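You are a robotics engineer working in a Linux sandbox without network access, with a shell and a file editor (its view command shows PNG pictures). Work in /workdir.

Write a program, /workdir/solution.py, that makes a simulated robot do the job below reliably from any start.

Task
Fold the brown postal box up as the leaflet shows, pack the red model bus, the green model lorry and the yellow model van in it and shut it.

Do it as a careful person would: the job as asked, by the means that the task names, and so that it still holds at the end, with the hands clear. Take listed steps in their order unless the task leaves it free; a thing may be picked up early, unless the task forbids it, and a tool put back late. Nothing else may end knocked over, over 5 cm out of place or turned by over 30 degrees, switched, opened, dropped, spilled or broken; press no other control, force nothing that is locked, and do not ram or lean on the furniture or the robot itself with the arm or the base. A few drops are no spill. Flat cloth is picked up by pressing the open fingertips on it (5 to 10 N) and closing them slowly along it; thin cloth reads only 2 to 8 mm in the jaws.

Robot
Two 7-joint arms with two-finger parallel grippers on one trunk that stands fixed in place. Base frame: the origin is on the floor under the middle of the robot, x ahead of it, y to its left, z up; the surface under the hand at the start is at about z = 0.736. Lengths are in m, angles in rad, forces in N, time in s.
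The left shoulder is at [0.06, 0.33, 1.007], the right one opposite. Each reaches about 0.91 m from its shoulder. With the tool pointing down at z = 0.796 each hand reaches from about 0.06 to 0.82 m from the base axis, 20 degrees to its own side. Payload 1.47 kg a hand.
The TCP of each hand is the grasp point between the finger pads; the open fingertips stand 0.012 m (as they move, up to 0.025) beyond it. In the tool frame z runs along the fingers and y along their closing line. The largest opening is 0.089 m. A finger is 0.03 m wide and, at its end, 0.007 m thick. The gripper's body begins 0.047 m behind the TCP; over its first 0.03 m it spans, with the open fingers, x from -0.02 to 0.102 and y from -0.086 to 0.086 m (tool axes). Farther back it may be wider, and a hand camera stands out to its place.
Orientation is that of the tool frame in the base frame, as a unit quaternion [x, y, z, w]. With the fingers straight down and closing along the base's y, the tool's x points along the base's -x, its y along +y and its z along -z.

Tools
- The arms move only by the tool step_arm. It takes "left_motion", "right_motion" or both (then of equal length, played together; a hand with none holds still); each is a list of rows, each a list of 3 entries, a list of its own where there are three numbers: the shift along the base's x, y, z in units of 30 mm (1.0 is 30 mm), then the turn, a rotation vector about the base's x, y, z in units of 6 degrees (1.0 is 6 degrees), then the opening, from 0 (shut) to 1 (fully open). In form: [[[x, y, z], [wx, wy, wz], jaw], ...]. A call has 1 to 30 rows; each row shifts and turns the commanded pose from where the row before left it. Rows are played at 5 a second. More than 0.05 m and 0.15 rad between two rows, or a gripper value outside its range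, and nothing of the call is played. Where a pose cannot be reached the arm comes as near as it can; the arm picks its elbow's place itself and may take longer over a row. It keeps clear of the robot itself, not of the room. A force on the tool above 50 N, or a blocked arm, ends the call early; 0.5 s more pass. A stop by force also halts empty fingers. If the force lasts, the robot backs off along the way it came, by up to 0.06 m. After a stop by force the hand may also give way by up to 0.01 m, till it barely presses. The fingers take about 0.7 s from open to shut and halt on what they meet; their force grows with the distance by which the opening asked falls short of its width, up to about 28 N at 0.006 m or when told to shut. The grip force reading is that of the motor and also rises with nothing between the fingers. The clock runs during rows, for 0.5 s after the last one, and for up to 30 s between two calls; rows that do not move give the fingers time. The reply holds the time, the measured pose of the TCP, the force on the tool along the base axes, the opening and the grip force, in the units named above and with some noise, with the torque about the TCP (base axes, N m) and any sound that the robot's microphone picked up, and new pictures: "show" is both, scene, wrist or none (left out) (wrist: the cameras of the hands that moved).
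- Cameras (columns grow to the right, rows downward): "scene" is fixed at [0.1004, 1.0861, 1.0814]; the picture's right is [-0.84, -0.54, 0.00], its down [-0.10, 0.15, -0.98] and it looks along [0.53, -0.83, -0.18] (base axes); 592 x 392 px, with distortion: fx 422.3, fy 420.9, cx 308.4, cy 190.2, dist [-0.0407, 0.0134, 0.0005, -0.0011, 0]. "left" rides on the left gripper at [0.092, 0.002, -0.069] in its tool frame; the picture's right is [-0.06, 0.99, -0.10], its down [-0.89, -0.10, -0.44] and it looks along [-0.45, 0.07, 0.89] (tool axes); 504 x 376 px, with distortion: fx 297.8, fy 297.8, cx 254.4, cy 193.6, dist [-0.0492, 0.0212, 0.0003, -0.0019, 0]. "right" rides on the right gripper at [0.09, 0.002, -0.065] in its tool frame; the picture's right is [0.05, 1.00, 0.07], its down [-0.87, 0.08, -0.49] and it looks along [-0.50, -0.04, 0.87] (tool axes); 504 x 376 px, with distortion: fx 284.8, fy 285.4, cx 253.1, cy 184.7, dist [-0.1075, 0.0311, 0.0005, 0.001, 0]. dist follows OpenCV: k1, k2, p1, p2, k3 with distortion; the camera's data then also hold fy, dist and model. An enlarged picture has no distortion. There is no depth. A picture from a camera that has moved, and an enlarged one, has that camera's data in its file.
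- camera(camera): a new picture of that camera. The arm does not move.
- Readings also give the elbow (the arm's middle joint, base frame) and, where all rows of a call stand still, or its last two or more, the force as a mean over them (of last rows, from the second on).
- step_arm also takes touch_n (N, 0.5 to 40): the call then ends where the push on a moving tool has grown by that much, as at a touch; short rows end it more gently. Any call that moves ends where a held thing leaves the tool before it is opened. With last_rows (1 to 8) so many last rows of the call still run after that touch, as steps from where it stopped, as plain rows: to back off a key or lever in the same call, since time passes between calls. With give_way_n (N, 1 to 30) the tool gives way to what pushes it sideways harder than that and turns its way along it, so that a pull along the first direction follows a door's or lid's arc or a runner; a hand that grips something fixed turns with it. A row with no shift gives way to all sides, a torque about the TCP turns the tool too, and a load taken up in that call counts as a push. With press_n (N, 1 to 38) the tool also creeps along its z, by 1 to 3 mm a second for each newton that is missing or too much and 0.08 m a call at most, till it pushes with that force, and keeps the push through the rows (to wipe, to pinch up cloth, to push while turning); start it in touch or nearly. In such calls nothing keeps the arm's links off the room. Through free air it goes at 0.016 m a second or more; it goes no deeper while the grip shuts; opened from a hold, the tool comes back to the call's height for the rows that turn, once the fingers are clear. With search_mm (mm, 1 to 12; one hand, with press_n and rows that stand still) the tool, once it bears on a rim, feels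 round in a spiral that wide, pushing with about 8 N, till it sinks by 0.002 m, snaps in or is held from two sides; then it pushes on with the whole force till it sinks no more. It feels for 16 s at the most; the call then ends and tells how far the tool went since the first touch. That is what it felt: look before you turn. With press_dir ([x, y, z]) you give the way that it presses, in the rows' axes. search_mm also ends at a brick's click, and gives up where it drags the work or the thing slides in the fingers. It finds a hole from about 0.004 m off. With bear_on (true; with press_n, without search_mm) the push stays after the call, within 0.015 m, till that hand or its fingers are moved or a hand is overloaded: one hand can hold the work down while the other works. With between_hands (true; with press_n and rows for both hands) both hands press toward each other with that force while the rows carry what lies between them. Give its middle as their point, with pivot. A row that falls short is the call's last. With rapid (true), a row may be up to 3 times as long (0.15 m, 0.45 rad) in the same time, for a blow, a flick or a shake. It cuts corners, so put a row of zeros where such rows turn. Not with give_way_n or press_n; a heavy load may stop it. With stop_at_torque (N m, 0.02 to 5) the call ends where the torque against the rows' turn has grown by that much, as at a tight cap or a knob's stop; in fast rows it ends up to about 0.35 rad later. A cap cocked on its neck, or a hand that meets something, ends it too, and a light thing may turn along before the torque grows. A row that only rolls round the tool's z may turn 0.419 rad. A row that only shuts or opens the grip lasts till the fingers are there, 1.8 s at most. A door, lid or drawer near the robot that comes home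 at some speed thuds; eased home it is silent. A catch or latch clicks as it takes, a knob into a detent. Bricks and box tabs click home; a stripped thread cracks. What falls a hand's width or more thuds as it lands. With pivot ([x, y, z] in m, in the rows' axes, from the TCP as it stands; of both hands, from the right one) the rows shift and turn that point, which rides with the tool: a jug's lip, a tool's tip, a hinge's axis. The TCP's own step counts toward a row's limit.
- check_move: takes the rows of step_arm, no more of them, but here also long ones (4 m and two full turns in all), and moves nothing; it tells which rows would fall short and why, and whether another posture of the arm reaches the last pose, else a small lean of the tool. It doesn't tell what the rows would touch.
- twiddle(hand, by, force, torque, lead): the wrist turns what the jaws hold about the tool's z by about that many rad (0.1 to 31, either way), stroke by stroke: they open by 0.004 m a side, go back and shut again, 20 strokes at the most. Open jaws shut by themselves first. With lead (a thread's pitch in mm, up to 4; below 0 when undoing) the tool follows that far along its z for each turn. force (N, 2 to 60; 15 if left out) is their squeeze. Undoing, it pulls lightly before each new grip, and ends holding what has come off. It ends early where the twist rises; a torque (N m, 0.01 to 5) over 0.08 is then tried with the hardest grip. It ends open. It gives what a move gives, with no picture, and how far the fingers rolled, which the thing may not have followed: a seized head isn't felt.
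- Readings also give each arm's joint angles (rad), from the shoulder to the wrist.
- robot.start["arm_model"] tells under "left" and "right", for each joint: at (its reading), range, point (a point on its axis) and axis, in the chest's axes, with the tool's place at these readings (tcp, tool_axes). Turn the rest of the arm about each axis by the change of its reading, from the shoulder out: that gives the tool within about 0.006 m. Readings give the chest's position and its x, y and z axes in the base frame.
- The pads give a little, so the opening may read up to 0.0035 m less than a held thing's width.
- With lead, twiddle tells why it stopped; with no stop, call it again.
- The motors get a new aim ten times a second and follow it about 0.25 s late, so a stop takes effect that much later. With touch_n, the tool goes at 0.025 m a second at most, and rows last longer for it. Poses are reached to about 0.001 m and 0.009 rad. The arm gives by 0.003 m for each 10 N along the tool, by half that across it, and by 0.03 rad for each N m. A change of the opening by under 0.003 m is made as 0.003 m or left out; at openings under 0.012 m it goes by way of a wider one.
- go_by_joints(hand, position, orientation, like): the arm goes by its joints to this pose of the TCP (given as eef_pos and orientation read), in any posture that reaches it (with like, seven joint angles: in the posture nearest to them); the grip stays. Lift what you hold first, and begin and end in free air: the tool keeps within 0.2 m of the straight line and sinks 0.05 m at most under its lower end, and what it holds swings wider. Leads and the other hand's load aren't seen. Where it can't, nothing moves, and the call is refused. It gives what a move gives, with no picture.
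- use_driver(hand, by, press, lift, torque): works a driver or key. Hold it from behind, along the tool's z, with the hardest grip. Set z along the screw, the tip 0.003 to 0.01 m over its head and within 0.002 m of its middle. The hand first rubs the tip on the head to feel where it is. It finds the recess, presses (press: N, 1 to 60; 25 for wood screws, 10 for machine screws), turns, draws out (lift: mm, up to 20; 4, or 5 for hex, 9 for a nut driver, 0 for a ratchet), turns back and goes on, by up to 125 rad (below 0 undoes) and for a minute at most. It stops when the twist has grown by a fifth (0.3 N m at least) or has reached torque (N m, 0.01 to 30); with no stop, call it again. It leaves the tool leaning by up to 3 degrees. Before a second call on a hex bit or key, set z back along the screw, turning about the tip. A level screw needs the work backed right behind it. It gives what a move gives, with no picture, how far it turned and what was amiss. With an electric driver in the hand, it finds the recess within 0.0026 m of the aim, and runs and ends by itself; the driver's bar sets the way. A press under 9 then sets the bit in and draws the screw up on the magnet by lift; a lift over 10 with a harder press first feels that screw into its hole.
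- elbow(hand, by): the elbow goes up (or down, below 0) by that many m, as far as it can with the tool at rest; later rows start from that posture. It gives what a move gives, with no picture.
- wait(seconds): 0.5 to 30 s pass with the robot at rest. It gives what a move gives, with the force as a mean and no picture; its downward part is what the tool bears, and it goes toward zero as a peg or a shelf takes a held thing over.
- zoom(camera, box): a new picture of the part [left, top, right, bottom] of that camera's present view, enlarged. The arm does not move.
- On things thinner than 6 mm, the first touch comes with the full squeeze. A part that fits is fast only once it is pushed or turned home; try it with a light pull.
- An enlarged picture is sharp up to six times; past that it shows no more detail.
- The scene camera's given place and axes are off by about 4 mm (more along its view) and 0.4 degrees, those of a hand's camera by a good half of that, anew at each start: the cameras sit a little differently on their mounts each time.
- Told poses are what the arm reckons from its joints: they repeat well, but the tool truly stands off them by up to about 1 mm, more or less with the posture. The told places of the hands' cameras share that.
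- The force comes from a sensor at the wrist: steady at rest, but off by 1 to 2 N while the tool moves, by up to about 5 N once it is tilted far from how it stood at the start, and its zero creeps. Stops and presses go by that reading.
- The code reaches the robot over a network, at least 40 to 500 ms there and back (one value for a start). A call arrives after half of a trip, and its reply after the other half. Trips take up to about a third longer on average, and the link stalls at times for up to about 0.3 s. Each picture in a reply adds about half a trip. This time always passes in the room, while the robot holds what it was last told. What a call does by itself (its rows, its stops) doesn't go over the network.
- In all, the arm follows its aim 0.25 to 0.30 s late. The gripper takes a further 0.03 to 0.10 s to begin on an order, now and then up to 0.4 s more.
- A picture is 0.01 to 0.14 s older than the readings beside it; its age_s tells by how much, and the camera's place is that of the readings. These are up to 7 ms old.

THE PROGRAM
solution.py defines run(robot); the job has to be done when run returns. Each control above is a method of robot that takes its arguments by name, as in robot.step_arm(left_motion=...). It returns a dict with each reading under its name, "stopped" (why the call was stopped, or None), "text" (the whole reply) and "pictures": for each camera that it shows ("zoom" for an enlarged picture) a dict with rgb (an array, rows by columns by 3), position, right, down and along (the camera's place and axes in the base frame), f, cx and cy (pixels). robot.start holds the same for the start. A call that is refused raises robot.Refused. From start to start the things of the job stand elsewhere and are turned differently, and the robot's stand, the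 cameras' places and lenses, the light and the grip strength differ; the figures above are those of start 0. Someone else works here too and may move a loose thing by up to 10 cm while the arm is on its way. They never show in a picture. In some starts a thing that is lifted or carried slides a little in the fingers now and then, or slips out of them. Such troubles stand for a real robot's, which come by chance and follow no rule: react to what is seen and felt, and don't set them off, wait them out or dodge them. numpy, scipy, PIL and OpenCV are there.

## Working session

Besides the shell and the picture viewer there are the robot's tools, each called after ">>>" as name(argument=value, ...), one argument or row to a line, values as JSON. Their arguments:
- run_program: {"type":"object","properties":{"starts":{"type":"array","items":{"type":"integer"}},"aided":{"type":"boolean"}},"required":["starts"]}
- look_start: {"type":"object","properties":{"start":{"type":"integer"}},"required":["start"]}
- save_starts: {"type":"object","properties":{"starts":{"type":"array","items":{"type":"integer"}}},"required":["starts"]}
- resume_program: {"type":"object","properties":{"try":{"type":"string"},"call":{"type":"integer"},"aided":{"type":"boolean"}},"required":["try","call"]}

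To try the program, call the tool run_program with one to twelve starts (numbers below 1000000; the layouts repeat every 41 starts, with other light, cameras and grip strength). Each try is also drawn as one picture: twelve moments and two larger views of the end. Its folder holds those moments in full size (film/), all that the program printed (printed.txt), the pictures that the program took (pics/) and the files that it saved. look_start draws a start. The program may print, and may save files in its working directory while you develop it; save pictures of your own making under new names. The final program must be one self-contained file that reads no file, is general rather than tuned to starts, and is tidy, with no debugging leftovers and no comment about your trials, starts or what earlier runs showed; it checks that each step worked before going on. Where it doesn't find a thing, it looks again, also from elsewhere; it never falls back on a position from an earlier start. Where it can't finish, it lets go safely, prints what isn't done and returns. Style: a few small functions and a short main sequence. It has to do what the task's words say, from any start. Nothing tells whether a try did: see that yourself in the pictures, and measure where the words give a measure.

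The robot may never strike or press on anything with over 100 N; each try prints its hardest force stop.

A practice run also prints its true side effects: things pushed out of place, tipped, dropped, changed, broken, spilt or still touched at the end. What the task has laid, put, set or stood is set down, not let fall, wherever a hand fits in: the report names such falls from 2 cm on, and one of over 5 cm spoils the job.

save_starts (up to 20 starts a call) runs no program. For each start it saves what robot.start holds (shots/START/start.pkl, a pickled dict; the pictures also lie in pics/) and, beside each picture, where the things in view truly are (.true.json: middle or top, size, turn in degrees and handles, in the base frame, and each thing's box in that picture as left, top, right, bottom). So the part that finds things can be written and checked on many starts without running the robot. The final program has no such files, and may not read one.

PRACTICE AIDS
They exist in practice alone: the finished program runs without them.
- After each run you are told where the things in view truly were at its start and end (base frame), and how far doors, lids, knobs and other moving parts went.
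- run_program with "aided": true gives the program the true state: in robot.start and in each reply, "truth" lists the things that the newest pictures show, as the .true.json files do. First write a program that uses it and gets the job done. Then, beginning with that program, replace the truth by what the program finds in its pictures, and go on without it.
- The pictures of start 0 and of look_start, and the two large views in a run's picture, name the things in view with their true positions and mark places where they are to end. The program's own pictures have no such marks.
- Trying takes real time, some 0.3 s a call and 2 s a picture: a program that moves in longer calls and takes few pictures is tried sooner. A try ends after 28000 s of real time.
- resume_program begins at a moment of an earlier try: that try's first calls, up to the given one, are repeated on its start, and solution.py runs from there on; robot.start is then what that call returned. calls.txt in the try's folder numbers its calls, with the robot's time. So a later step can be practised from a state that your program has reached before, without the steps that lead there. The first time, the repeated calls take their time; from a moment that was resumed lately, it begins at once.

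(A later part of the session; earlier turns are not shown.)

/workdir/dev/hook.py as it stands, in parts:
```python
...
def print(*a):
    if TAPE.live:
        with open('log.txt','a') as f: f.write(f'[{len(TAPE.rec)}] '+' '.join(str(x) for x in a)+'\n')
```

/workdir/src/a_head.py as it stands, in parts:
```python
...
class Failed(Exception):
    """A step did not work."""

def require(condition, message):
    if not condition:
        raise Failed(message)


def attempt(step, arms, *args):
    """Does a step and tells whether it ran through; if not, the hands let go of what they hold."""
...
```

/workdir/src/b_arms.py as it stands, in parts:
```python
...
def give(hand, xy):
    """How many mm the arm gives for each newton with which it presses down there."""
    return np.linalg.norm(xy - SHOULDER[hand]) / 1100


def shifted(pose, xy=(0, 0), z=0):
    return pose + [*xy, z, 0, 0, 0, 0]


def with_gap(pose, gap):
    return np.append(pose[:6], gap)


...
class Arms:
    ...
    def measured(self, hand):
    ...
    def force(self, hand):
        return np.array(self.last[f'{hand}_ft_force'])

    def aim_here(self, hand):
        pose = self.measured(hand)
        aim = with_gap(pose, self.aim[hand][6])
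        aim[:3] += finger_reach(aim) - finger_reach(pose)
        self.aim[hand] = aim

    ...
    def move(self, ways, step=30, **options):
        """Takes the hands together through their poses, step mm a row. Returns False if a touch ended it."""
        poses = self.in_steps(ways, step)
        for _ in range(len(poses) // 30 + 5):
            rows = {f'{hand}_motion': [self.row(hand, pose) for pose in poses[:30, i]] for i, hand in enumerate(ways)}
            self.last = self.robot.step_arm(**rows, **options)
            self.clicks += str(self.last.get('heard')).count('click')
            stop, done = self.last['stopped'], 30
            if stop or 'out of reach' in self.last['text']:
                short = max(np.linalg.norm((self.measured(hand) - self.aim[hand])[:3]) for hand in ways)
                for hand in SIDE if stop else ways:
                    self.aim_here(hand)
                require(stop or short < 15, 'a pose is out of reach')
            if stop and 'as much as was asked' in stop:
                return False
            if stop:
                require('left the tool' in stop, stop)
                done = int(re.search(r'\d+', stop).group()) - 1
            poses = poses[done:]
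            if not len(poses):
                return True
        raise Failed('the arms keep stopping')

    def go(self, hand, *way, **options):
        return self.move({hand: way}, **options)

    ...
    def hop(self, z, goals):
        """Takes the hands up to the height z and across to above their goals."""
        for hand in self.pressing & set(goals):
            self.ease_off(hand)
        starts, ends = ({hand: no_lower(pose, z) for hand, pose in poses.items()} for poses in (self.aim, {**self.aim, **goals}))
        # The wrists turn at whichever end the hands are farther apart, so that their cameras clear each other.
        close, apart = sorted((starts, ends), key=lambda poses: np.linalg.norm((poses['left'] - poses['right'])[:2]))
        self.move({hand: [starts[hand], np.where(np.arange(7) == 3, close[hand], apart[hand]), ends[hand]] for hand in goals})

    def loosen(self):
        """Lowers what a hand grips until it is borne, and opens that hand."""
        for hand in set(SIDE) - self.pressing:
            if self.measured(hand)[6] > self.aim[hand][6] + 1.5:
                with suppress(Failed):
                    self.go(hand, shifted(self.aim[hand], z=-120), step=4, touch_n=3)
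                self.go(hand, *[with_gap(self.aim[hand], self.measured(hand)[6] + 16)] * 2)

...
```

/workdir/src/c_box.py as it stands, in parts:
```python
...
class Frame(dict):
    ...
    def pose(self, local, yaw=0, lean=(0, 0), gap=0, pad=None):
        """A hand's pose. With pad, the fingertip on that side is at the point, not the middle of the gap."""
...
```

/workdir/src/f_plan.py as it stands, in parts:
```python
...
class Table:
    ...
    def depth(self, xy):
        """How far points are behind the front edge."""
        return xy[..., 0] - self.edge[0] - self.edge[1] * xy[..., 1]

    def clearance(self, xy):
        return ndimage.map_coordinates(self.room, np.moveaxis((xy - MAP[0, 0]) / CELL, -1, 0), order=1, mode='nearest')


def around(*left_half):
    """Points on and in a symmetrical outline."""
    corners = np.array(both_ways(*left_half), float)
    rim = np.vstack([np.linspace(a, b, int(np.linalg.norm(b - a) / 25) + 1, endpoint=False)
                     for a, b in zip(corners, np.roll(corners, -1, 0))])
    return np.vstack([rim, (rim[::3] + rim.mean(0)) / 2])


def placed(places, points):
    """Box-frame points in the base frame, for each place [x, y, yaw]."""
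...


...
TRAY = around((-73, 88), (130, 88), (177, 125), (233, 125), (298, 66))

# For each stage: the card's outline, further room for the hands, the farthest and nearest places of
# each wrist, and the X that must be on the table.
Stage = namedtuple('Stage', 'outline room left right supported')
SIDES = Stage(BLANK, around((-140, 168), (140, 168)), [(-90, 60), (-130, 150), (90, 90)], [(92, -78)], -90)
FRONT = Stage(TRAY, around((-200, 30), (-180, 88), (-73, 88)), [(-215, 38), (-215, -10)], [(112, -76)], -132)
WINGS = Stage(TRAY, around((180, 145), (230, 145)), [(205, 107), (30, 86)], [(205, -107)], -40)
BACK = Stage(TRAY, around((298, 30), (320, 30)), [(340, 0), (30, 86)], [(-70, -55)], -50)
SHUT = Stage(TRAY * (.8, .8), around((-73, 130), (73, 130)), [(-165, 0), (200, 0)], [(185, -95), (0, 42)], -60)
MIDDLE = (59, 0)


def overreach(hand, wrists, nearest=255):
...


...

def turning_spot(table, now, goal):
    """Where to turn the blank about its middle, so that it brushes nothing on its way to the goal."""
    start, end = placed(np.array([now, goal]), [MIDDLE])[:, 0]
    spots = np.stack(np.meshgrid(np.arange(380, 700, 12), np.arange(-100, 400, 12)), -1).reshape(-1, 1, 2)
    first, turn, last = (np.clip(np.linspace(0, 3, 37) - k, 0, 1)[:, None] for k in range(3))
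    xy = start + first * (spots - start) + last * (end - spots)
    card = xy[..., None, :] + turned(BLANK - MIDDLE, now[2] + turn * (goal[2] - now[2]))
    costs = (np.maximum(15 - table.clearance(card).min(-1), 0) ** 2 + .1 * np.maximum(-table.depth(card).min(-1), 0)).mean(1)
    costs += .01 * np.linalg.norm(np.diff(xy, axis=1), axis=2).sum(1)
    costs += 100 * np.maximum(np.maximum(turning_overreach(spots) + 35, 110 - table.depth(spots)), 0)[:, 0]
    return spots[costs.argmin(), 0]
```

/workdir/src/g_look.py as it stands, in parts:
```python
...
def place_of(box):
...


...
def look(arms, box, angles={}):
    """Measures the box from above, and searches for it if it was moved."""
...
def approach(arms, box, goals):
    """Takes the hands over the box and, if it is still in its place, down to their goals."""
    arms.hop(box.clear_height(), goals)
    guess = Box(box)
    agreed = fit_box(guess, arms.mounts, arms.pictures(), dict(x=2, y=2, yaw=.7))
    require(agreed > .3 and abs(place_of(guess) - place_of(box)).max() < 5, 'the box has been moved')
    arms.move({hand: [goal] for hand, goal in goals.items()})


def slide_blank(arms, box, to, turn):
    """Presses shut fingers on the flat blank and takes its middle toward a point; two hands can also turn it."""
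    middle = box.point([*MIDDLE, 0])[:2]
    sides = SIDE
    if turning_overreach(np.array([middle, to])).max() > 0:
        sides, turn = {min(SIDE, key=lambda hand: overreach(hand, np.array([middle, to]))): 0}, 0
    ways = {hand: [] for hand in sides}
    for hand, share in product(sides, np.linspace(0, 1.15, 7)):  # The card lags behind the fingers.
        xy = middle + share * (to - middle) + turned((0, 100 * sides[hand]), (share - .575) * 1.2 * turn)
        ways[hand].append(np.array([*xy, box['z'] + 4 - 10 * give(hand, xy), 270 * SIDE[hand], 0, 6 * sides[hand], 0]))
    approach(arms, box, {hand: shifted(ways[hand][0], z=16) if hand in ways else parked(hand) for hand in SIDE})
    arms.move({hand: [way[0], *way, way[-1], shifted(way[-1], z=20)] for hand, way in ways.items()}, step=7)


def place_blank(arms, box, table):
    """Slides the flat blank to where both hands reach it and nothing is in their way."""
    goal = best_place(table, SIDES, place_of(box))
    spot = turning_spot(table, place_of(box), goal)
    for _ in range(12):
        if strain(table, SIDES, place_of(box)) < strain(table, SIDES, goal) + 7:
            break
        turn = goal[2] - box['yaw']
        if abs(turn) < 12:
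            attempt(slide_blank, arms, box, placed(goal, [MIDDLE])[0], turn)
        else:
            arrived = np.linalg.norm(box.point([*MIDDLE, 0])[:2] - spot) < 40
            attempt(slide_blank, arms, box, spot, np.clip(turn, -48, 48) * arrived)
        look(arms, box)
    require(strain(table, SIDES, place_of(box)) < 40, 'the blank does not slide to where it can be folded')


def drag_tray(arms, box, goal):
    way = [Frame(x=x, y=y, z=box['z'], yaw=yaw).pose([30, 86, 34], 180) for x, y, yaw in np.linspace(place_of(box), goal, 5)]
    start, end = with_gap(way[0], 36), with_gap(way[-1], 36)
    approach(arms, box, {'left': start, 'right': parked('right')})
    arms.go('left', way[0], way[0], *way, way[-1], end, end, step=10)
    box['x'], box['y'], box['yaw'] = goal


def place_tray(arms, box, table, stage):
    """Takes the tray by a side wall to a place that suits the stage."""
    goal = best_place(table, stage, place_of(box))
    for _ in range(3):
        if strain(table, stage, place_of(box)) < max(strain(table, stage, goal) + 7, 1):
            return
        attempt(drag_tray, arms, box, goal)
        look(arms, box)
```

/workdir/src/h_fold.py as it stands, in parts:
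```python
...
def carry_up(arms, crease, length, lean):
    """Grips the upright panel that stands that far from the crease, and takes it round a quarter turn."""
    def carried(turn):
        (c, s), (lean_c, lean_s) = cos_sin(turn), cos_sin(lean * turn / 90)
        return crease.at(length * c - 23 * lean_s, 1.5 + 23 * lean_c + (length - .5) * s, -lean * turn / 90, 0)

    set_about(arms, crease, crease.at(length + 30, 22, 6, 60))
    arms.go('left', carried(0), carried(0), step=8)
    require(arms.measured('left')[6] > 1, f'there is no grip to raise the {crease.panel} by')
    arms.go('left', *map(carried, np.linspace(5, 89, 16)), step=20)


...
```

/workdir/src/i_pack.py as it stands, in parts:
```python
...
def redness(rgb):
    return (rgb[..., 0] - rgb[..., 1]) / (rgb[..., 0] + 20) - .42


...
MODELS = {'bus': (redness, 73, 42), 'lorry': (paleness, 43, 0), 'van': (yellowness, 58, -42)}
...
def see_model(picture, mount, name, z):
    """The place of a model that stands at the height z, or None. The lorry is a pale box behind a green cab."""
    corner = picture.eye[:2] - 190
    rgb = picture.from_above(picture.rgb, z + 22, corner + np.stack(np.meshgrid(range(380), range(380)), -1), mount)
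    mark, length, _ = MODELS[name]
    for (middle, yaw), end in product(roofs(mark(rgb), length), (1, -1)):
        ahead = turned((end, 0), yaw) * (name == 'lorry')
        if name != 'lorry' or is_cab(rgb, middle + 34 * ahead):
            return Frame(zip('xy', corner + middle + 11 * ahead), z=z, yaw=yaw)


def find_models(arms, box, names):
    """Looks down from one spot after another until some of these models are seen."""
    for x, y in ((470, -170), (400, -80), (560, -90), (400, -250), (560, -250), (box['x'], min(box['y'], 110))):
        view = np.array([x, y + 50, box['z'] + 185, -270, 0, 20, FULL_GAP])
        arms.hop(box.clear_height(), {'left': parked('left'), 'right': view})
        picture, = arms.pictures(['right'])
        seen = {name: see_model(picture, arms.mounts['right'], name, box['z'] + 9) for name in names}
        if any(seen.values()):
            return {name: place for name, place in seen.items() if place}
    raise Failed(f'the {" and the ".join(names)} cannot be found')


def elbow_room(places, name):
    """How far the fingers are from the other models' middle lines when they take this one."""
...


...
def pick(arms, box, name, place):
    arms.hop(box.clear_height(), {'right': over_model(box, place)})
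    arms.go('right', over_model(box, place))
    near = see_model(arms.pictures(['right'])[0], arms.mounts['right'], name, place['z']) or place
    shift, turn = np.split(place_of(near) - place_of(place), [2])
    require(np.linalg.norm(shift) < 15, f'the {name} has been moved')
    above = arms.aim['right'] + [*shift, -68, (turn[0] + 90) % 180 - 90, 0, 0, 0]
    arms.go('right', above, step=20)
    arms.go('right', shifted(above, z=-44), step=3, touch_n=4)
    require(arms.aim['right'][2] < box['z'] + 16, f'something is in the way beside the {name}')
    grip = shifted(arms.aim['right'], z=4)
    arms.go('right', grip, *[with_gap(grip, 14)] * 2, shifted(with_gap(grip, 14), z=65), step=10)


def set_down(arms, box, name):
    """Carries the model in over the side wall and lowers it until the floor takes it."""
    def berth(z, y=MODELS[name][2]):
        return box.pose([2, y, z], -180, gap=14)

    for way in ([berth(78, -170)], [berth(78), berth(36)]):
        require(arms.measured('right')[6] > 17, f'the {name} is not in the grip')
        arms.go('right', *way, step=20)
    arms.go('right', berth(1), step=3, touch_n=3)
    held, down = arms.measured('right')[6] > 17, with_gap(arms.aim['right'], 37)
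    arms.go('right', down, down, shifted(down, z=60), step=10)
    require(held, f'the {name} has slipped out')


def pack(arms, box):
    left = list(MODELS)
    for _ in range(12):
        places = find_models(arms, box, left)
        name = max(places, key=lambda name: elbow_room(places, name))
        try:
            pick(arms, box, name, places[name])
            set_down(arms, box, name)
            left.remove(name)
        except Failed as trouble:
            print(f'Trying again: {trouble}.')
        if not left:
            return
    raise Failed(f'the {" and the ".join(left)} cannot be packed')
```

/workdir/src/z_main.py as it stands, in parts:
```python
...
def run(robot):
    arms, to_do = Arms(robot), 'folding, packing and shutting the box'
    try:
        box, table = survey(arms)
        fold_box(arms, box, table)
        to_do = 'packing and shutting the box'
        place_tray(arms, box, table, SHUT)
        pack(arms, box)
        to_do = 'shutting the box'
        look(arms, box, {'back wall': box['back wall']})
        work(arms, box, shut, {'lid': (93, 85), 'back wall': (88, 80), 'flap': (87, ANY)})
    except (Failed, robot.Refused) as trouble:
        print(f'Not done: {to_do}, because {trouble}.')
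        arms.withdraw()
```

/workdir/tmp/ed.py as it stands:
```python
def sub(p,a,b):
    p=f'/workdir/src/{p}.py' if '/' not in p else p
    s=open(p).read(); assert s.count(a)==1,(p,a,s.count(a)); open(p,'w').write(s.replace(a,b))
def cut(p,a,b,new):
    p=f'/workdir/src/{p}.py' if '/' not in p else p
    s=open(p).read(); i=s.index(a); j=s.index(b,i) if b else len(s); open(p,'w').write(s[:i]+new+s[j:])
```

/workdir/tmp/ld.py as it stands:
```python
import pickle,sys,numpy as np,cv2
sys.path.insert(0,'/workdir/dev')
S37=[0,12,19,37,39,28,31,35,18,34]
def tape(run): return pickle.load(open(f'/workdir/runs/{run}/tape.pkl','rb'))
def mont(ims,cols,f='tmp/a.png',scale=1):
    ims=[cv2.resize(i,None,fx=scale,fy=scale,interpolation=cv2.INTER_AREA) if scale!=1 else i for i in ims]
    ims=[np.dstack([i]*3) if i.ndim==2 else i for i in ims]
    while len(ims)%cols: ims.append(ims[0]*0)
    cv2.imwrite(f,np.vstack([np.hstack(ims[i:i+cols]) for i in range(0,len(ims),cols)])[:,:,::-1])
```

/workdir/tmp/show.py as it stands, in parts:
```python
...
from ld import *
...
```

View /workdir/tmp/a.png

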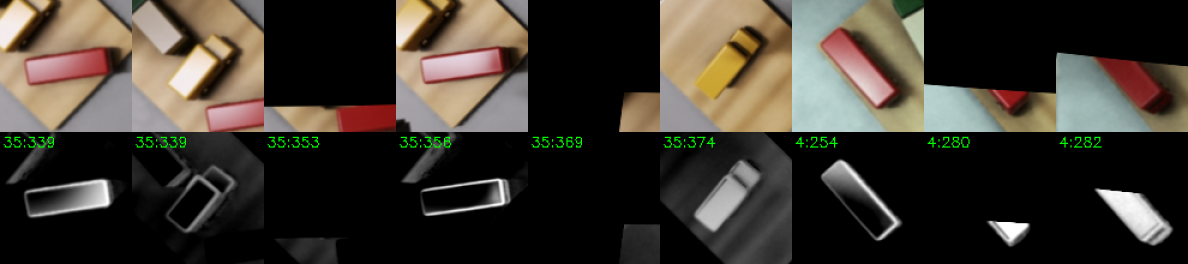

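```bash
cd /workdir && sed -n 2,23p runs/044_start35/log.txt | cut -c1-60 | paste - - ; python3 tmp/show.py 044_start35 30 36 | cut -c1-150; python3 - <<'E'
import sys; sys.path[:0]=['/workdir/tmp']
from ed import *
sub('a_head','def require(','''class TooFar(Failed):
    """An arm fell short of its pose."""


def require(''')
sub('b_arms',"                require(stop or short < 15, 'a pose is out of reach')\n","                if short > 15 and not stop:\n                    raise TooFar('a pose is out of reach')\n")
sub('b_arms','''        self.move({hand: [starts[hand], np.where(np.arange(7) == 3, close[hand], apart[hand]), ends[hand]] for hand in goals})
''','''        with suppress(TooFar):
            self.move({hand: [starts[hand], np.where(np.arange(7) == 3, close[hand], apart[hand]), ends[hand]] for hand in goals})
        if not all(np.allclose(self.aim[hand], ends[hand]) for hand in goals):
            self.move({hand: [ends[hand]] for hand in goals})
''')
sub('f_plan','def turning_spot(','''def cramp(table, card):
    """How near the card's points come to other things, over each way."""
    return (np.maximum(15 - table.clearance(card).min(-1), 0) ** 2 + .1 * np.maximum(-table.depth(card).min(-1), 0)).mean(1)


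def clear_way(table, stage, now, goal):
    """Places on a curve to the goal, bent so that the tray brushes nothing."""
    bends = np.array(list(product(range(-80, 81, 16), range(-80, 81, 16), range(-12, 13, 6))))
    share = np.linspace(0, 1, 15)[:, None]
    ways = now + share * (goal - now) + np.sin(np.pi * share) * bends[:, None]
    costs = cramp(table, placed(ways, stage.outline)) + .01 * np.linalg.norm(bends * (1, 1, 3), axis=1)
    return ways[(costs + np.maximum(overreach('left', placed(ways, [HANDLE])).max(1), 0)).argmin()]


def turning_spot(''')
sub('f_plan','''    costs = (np.maximum(15 - table.clearance(card).min(-1), 0) ** 2 + .1 * np.maximum(-table.depth(card).min(-1), 0)).mean(1)
    costs += .01 *''','''    costs = cramp(table, card) + .01 *''')
sub('f_plan',"MIDDLE = (59, 0)\n","")
sub('f_plan',"\n# For each stage:","MIDDLE, HANDLE = (59, 0), (30, 86)\n\n# For each stage:")
sub('f_plan',"[(205, 107), (30, 86)]","[(205, 107), HANDLE]")
sub('f_plan',"[(340, 0), (30, 86)]","[(340, 0), HANDLE]")
sub('f_plan',"FRONT = Stage(TRAY, around((-200, 30), (-180, 88), (-73, 88)),","FRONT = Stage(np.vstack([TRAY, around((-180, 82), (-73, 88))]), around((-200, 30), (-180, 30)),\n             ")
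sub('g_look',"def drag_tray(arms, box, goal):","def drag_tray(arms, box, places):")
sub('g_look',"pose([30, 86, 34], 180) for x, y, yaw in np.linspace(place_of(box), goal, 5)]","pose([*HANDLE, 34], 180) for x, y, yaw in places]")
sub('g_look','''    arms.go('left', way[0], way[0], *way, way[-1], end, end, step=10)
    box['x'], box['y'], box['yaw'] = goal
''','''    arms.go('left', way[0], way[0], step=10)
    require(arms.go('left', *way, step=10, touch_n=5), 'the tray catches on something')
    arms.go('left', end, end, step=10)
    box['x'], box['y'], box['yaw'] = places[-1]
''')
sub('g_look',"attempt(drag_tray, arms, box, goal)","attempt(drag_tray, arms, box, clear_way(table, stage, place_of(box), goal))")
sub('g_look',"place_of(box)).max() < 5,","place_of(box)).max() < 8,")
sub('g_look',"range(12)","range(18)")
sub('i_pack',"    return (rgb[..., 0] - rgb[..., 1]) / (rgb[..., 0] + 20) - .42\n","    red, green, blue = np.moveaxis(rgb, -1, 0)\n    return (red - green - np.maximum(green - blue, 0)) / (3 * red + 60) - .08\n")
sub('i_pack',"picture.eye[:2] - 190","picture.eye[:2] - (230, 160)")
sub('i_pack',"range(380), range(380)","range(460), range(420)")
sub('i_pack',"(400, -80), (560, -90), (400, -250), (560, -250)","(390, -270), (560, -260), (390, -70), (560, -70)")
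E
python3 tmp/t8.py m 044; python3 - <<'E'
import sys,glob; sys.path[:0]=['/workdir','/workdir/tmp']
from ld import *
exec(''.join(open(f).read() for f in sorted(glob.glob('/workdir/src/*.py'))))
marks,t=pickle.load(open('/workdir/runs/044_start19/marks.pkl','rb')); T=Table(*t)
a,b=np.array([375,276,-22.]),np.array([512,140,-12.])
for w in (np.linspace(a,b,15),clear_way(T,FRONT,a,b)): print(w[7],T.clearance(placed(w,FRONT.outline)).min(-1).round())
E
```

```text
[18] goal [468 116   0] strain 568.0 -6.0	[18]   slide [-16.  -5.] -48
[27] look 1.00x4 at 464,96,114 e -0.5,-0.5,0.1	[27]   slide [-13.   3.] -48
[37] look 1.00x4 at 434,94,84 e -0.4,0.0,0.1	[37]   slide [-11.  -0.] -48
[46] look 1.00x4 at 398,105,55 e -0.6,0.3,0.0	[46]   slide [-3. -1.] -48
[54] look 0.97x4 at 355,130,29 e -0.2,0.2,0.0	[54]   slide [21. -6.] -29
[62] look 0.97x2 at 356,133,24 e -0.2,-0.1,0.0	[62]   slide [18. -5.] -24
[70] look 0.97x2 at 356,133,22 e 0.2,0.2,-0.0	[70]   slide [18. -3.] -22
[78] look 0.99x2 at 355,138,17 e -0.2,0.3,0.0	[78]   slide [17. -4.] -17
[86] look 0.98x2 at 351,145,9 e 0.0,0.1,0.3	[86]   slide [118. -38.] -10
[95] look 1.00x4 at 455,111,8 e -1.0,0.5,0.2	[95]   slide [15. -3.] -8
[103] look 1.00x2 at 463,114,3 e -0.5,-0.0,0.1	[122] look 0.98x2 at 464,114,3 e -0.6,-0.1,-0.0 LS 83/86
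31 approach l 157.0,17.3,16.5 F 0.2,0.2,-0.3 w0.0 r -40.0,-16.9,13.5 F 0.5,0.1,-0.1 w0.0 | 464,96,113  
32 slide_bla l 146.0,-32.3,7.0 F -0.2,0.2,-0.2 w0.0 r -30.8,60.3,4.6 F -0.0,0.3,0.6 w0.0 | 434,94,84  
33 slide_bla l 146.3,-32.9,21.1 F -0.1,0.1,-0.3 w0.0 r -31.1,60.6,17.6 F -0.1,-0.0,-0.3 w0.0 | 434,94,84  
34 look l 158.8,0.6,241.7 F -0.2,0.1,-0.3 w88.8 r -80.3,-22.4,238.3 F 0.1,0.1,-0.1 w88.8 | 434,94,84  
35 look l 158.8,0.6,241.5 F -0.3,-0.1,-0.3 w88.8 r -80.3,-22.3,239.4 F -0.1,-0.0,-0.1 w88.8 | 434,94,84  
044_start0 | F b0,0,-1 l-1,1,0 v1,-1,0 N l-2,1,0 | F b0,-1,-1 v1,0,-1 N v3,-1,-1 | F b0,-1,-1 N b2,-1,-1
044_start1 | F b-2,1,-1 l-1,0,0 v-5,0,-1 N l-1,0,0 | F b-2,1,-1 v-5,0,-2 | F b0,2,0 v2,0,0 N b0,0,0
044_start19
044_start28 | F b1,0,1 l1,1,0 v2,1,2 N v1,0,0 | F b1,0,1 l1,1,0 N l1,0,0 | F b1,0,0 N b-1,0,0
044_start35 | F b2,0,1 l1,-1,0 v- N l1,0,0 | F b1,0,0 v- | F b0,1,0 v- N b3,-1,0 | F v- | F v- | F v- | F v0,0,0 N v-6,-1,3
044_start4 | F b2,0,1 l0,-2,0 v0,-1,-1 N v-4,1,0 | F b2,-1,1 l0,-1,0 N l1,-1,0 | F b3,-1,0 | F b- | F b14,0,-1 | F b0,0,1 N b1,0,0
[443.5 208.  -17. ] [ -4.  -5.  -5.  -7. -14. -18. -21. -15. -14. -12.  -6.  -2.   8.  15.
  23.]
[523.5 128.  -29. ] [-4. -4.  7. 22. 34. 25. 20. 17. 12. 12. 12. 14. 16. 19. 23.]
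```

```bash
cd /workdir && python3 - <<'E'
import sys; sys.path[:0]=['/workdir/tmp']
from ed import *
sub('g_look','''    arms.move({hand: [way[0], *way, way[-1], shifted(way[-1], z=20)] for hand, way in ways.items()}, step=7)
''','''    arms.move({hand: [way[0]] * 2 for hand, way in ways.items()}, step=7)
    ways = {hand: [shifted(pose, z=(arms.force(hand)[2] - 10) * give(hand, pose[:2])) for pose in ways[hand]] for hand in ways}
    arms.move({hand: [way[0], *way, way[-1], shifted(way[-1], z=20)] for hand, way in ways.items()}, step=7)
''')
cut('i_pack','def set_down(',None,'''def set_down(arms, box, name):
    """Carries the model in over the side wall and lowers it until the floor takes it."""
    def berth(z, y=MODELS[name][2]):
        return box.pose([2, y, z], -180, gap=14)

    for way in ([berth(74, -170)], [berth(74), berth(40)]):
        require(arms.grips('right'), f'the {name} is not in the grip')
        arms.go('right', *way, step=20)
    arms.go('right', berth(1), step=3, touch_n=3)
    held, down = arms.grips('right'), with_gap(arms.aim['right'], 37)
    arms.go('right', down, down, shifted(down, z=60), step=10)
    require(held, f'the {name} has slipped out')


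def pack(arms, box):
    left = list(MODELS)
    for _ in range(12):
        places = find_models(arms, box, left)
        name = max(places, key=lambda name: elbow_room(places, name))
        if attempt(pick, arms, box, name, places[name]) and attempt(set_down, arms, box, name):
            left.remove(name)
        look(arms, box, {'back wall': 35})
        if not left:
            return
    raise Failed(f'the {" and the ".join(left)} cannot be packed')


''')
sub('b_arms',"            if self.measured(hand)[6] > self.aim[hand][6] + 1.5:","            if self.grips(hand):")
sub('b_arms',"    def aim_here(","    def grips(self, hand):\n        return self.measured(hand)[6] > self.aim[hand][6] + 1.2\n\n    def aim_here(")
sub('h_fold',"arms.measured('left')[6] > 1,","arms.grips('left'),")
sub('z_main',"        look(arms, box, {'back wall': box['back wall']})\n","")
sub('i_pack',"z=65), step=10)","z=60), step=10)")
E
./mk2 0 && echo OK
```

```text
OK
```

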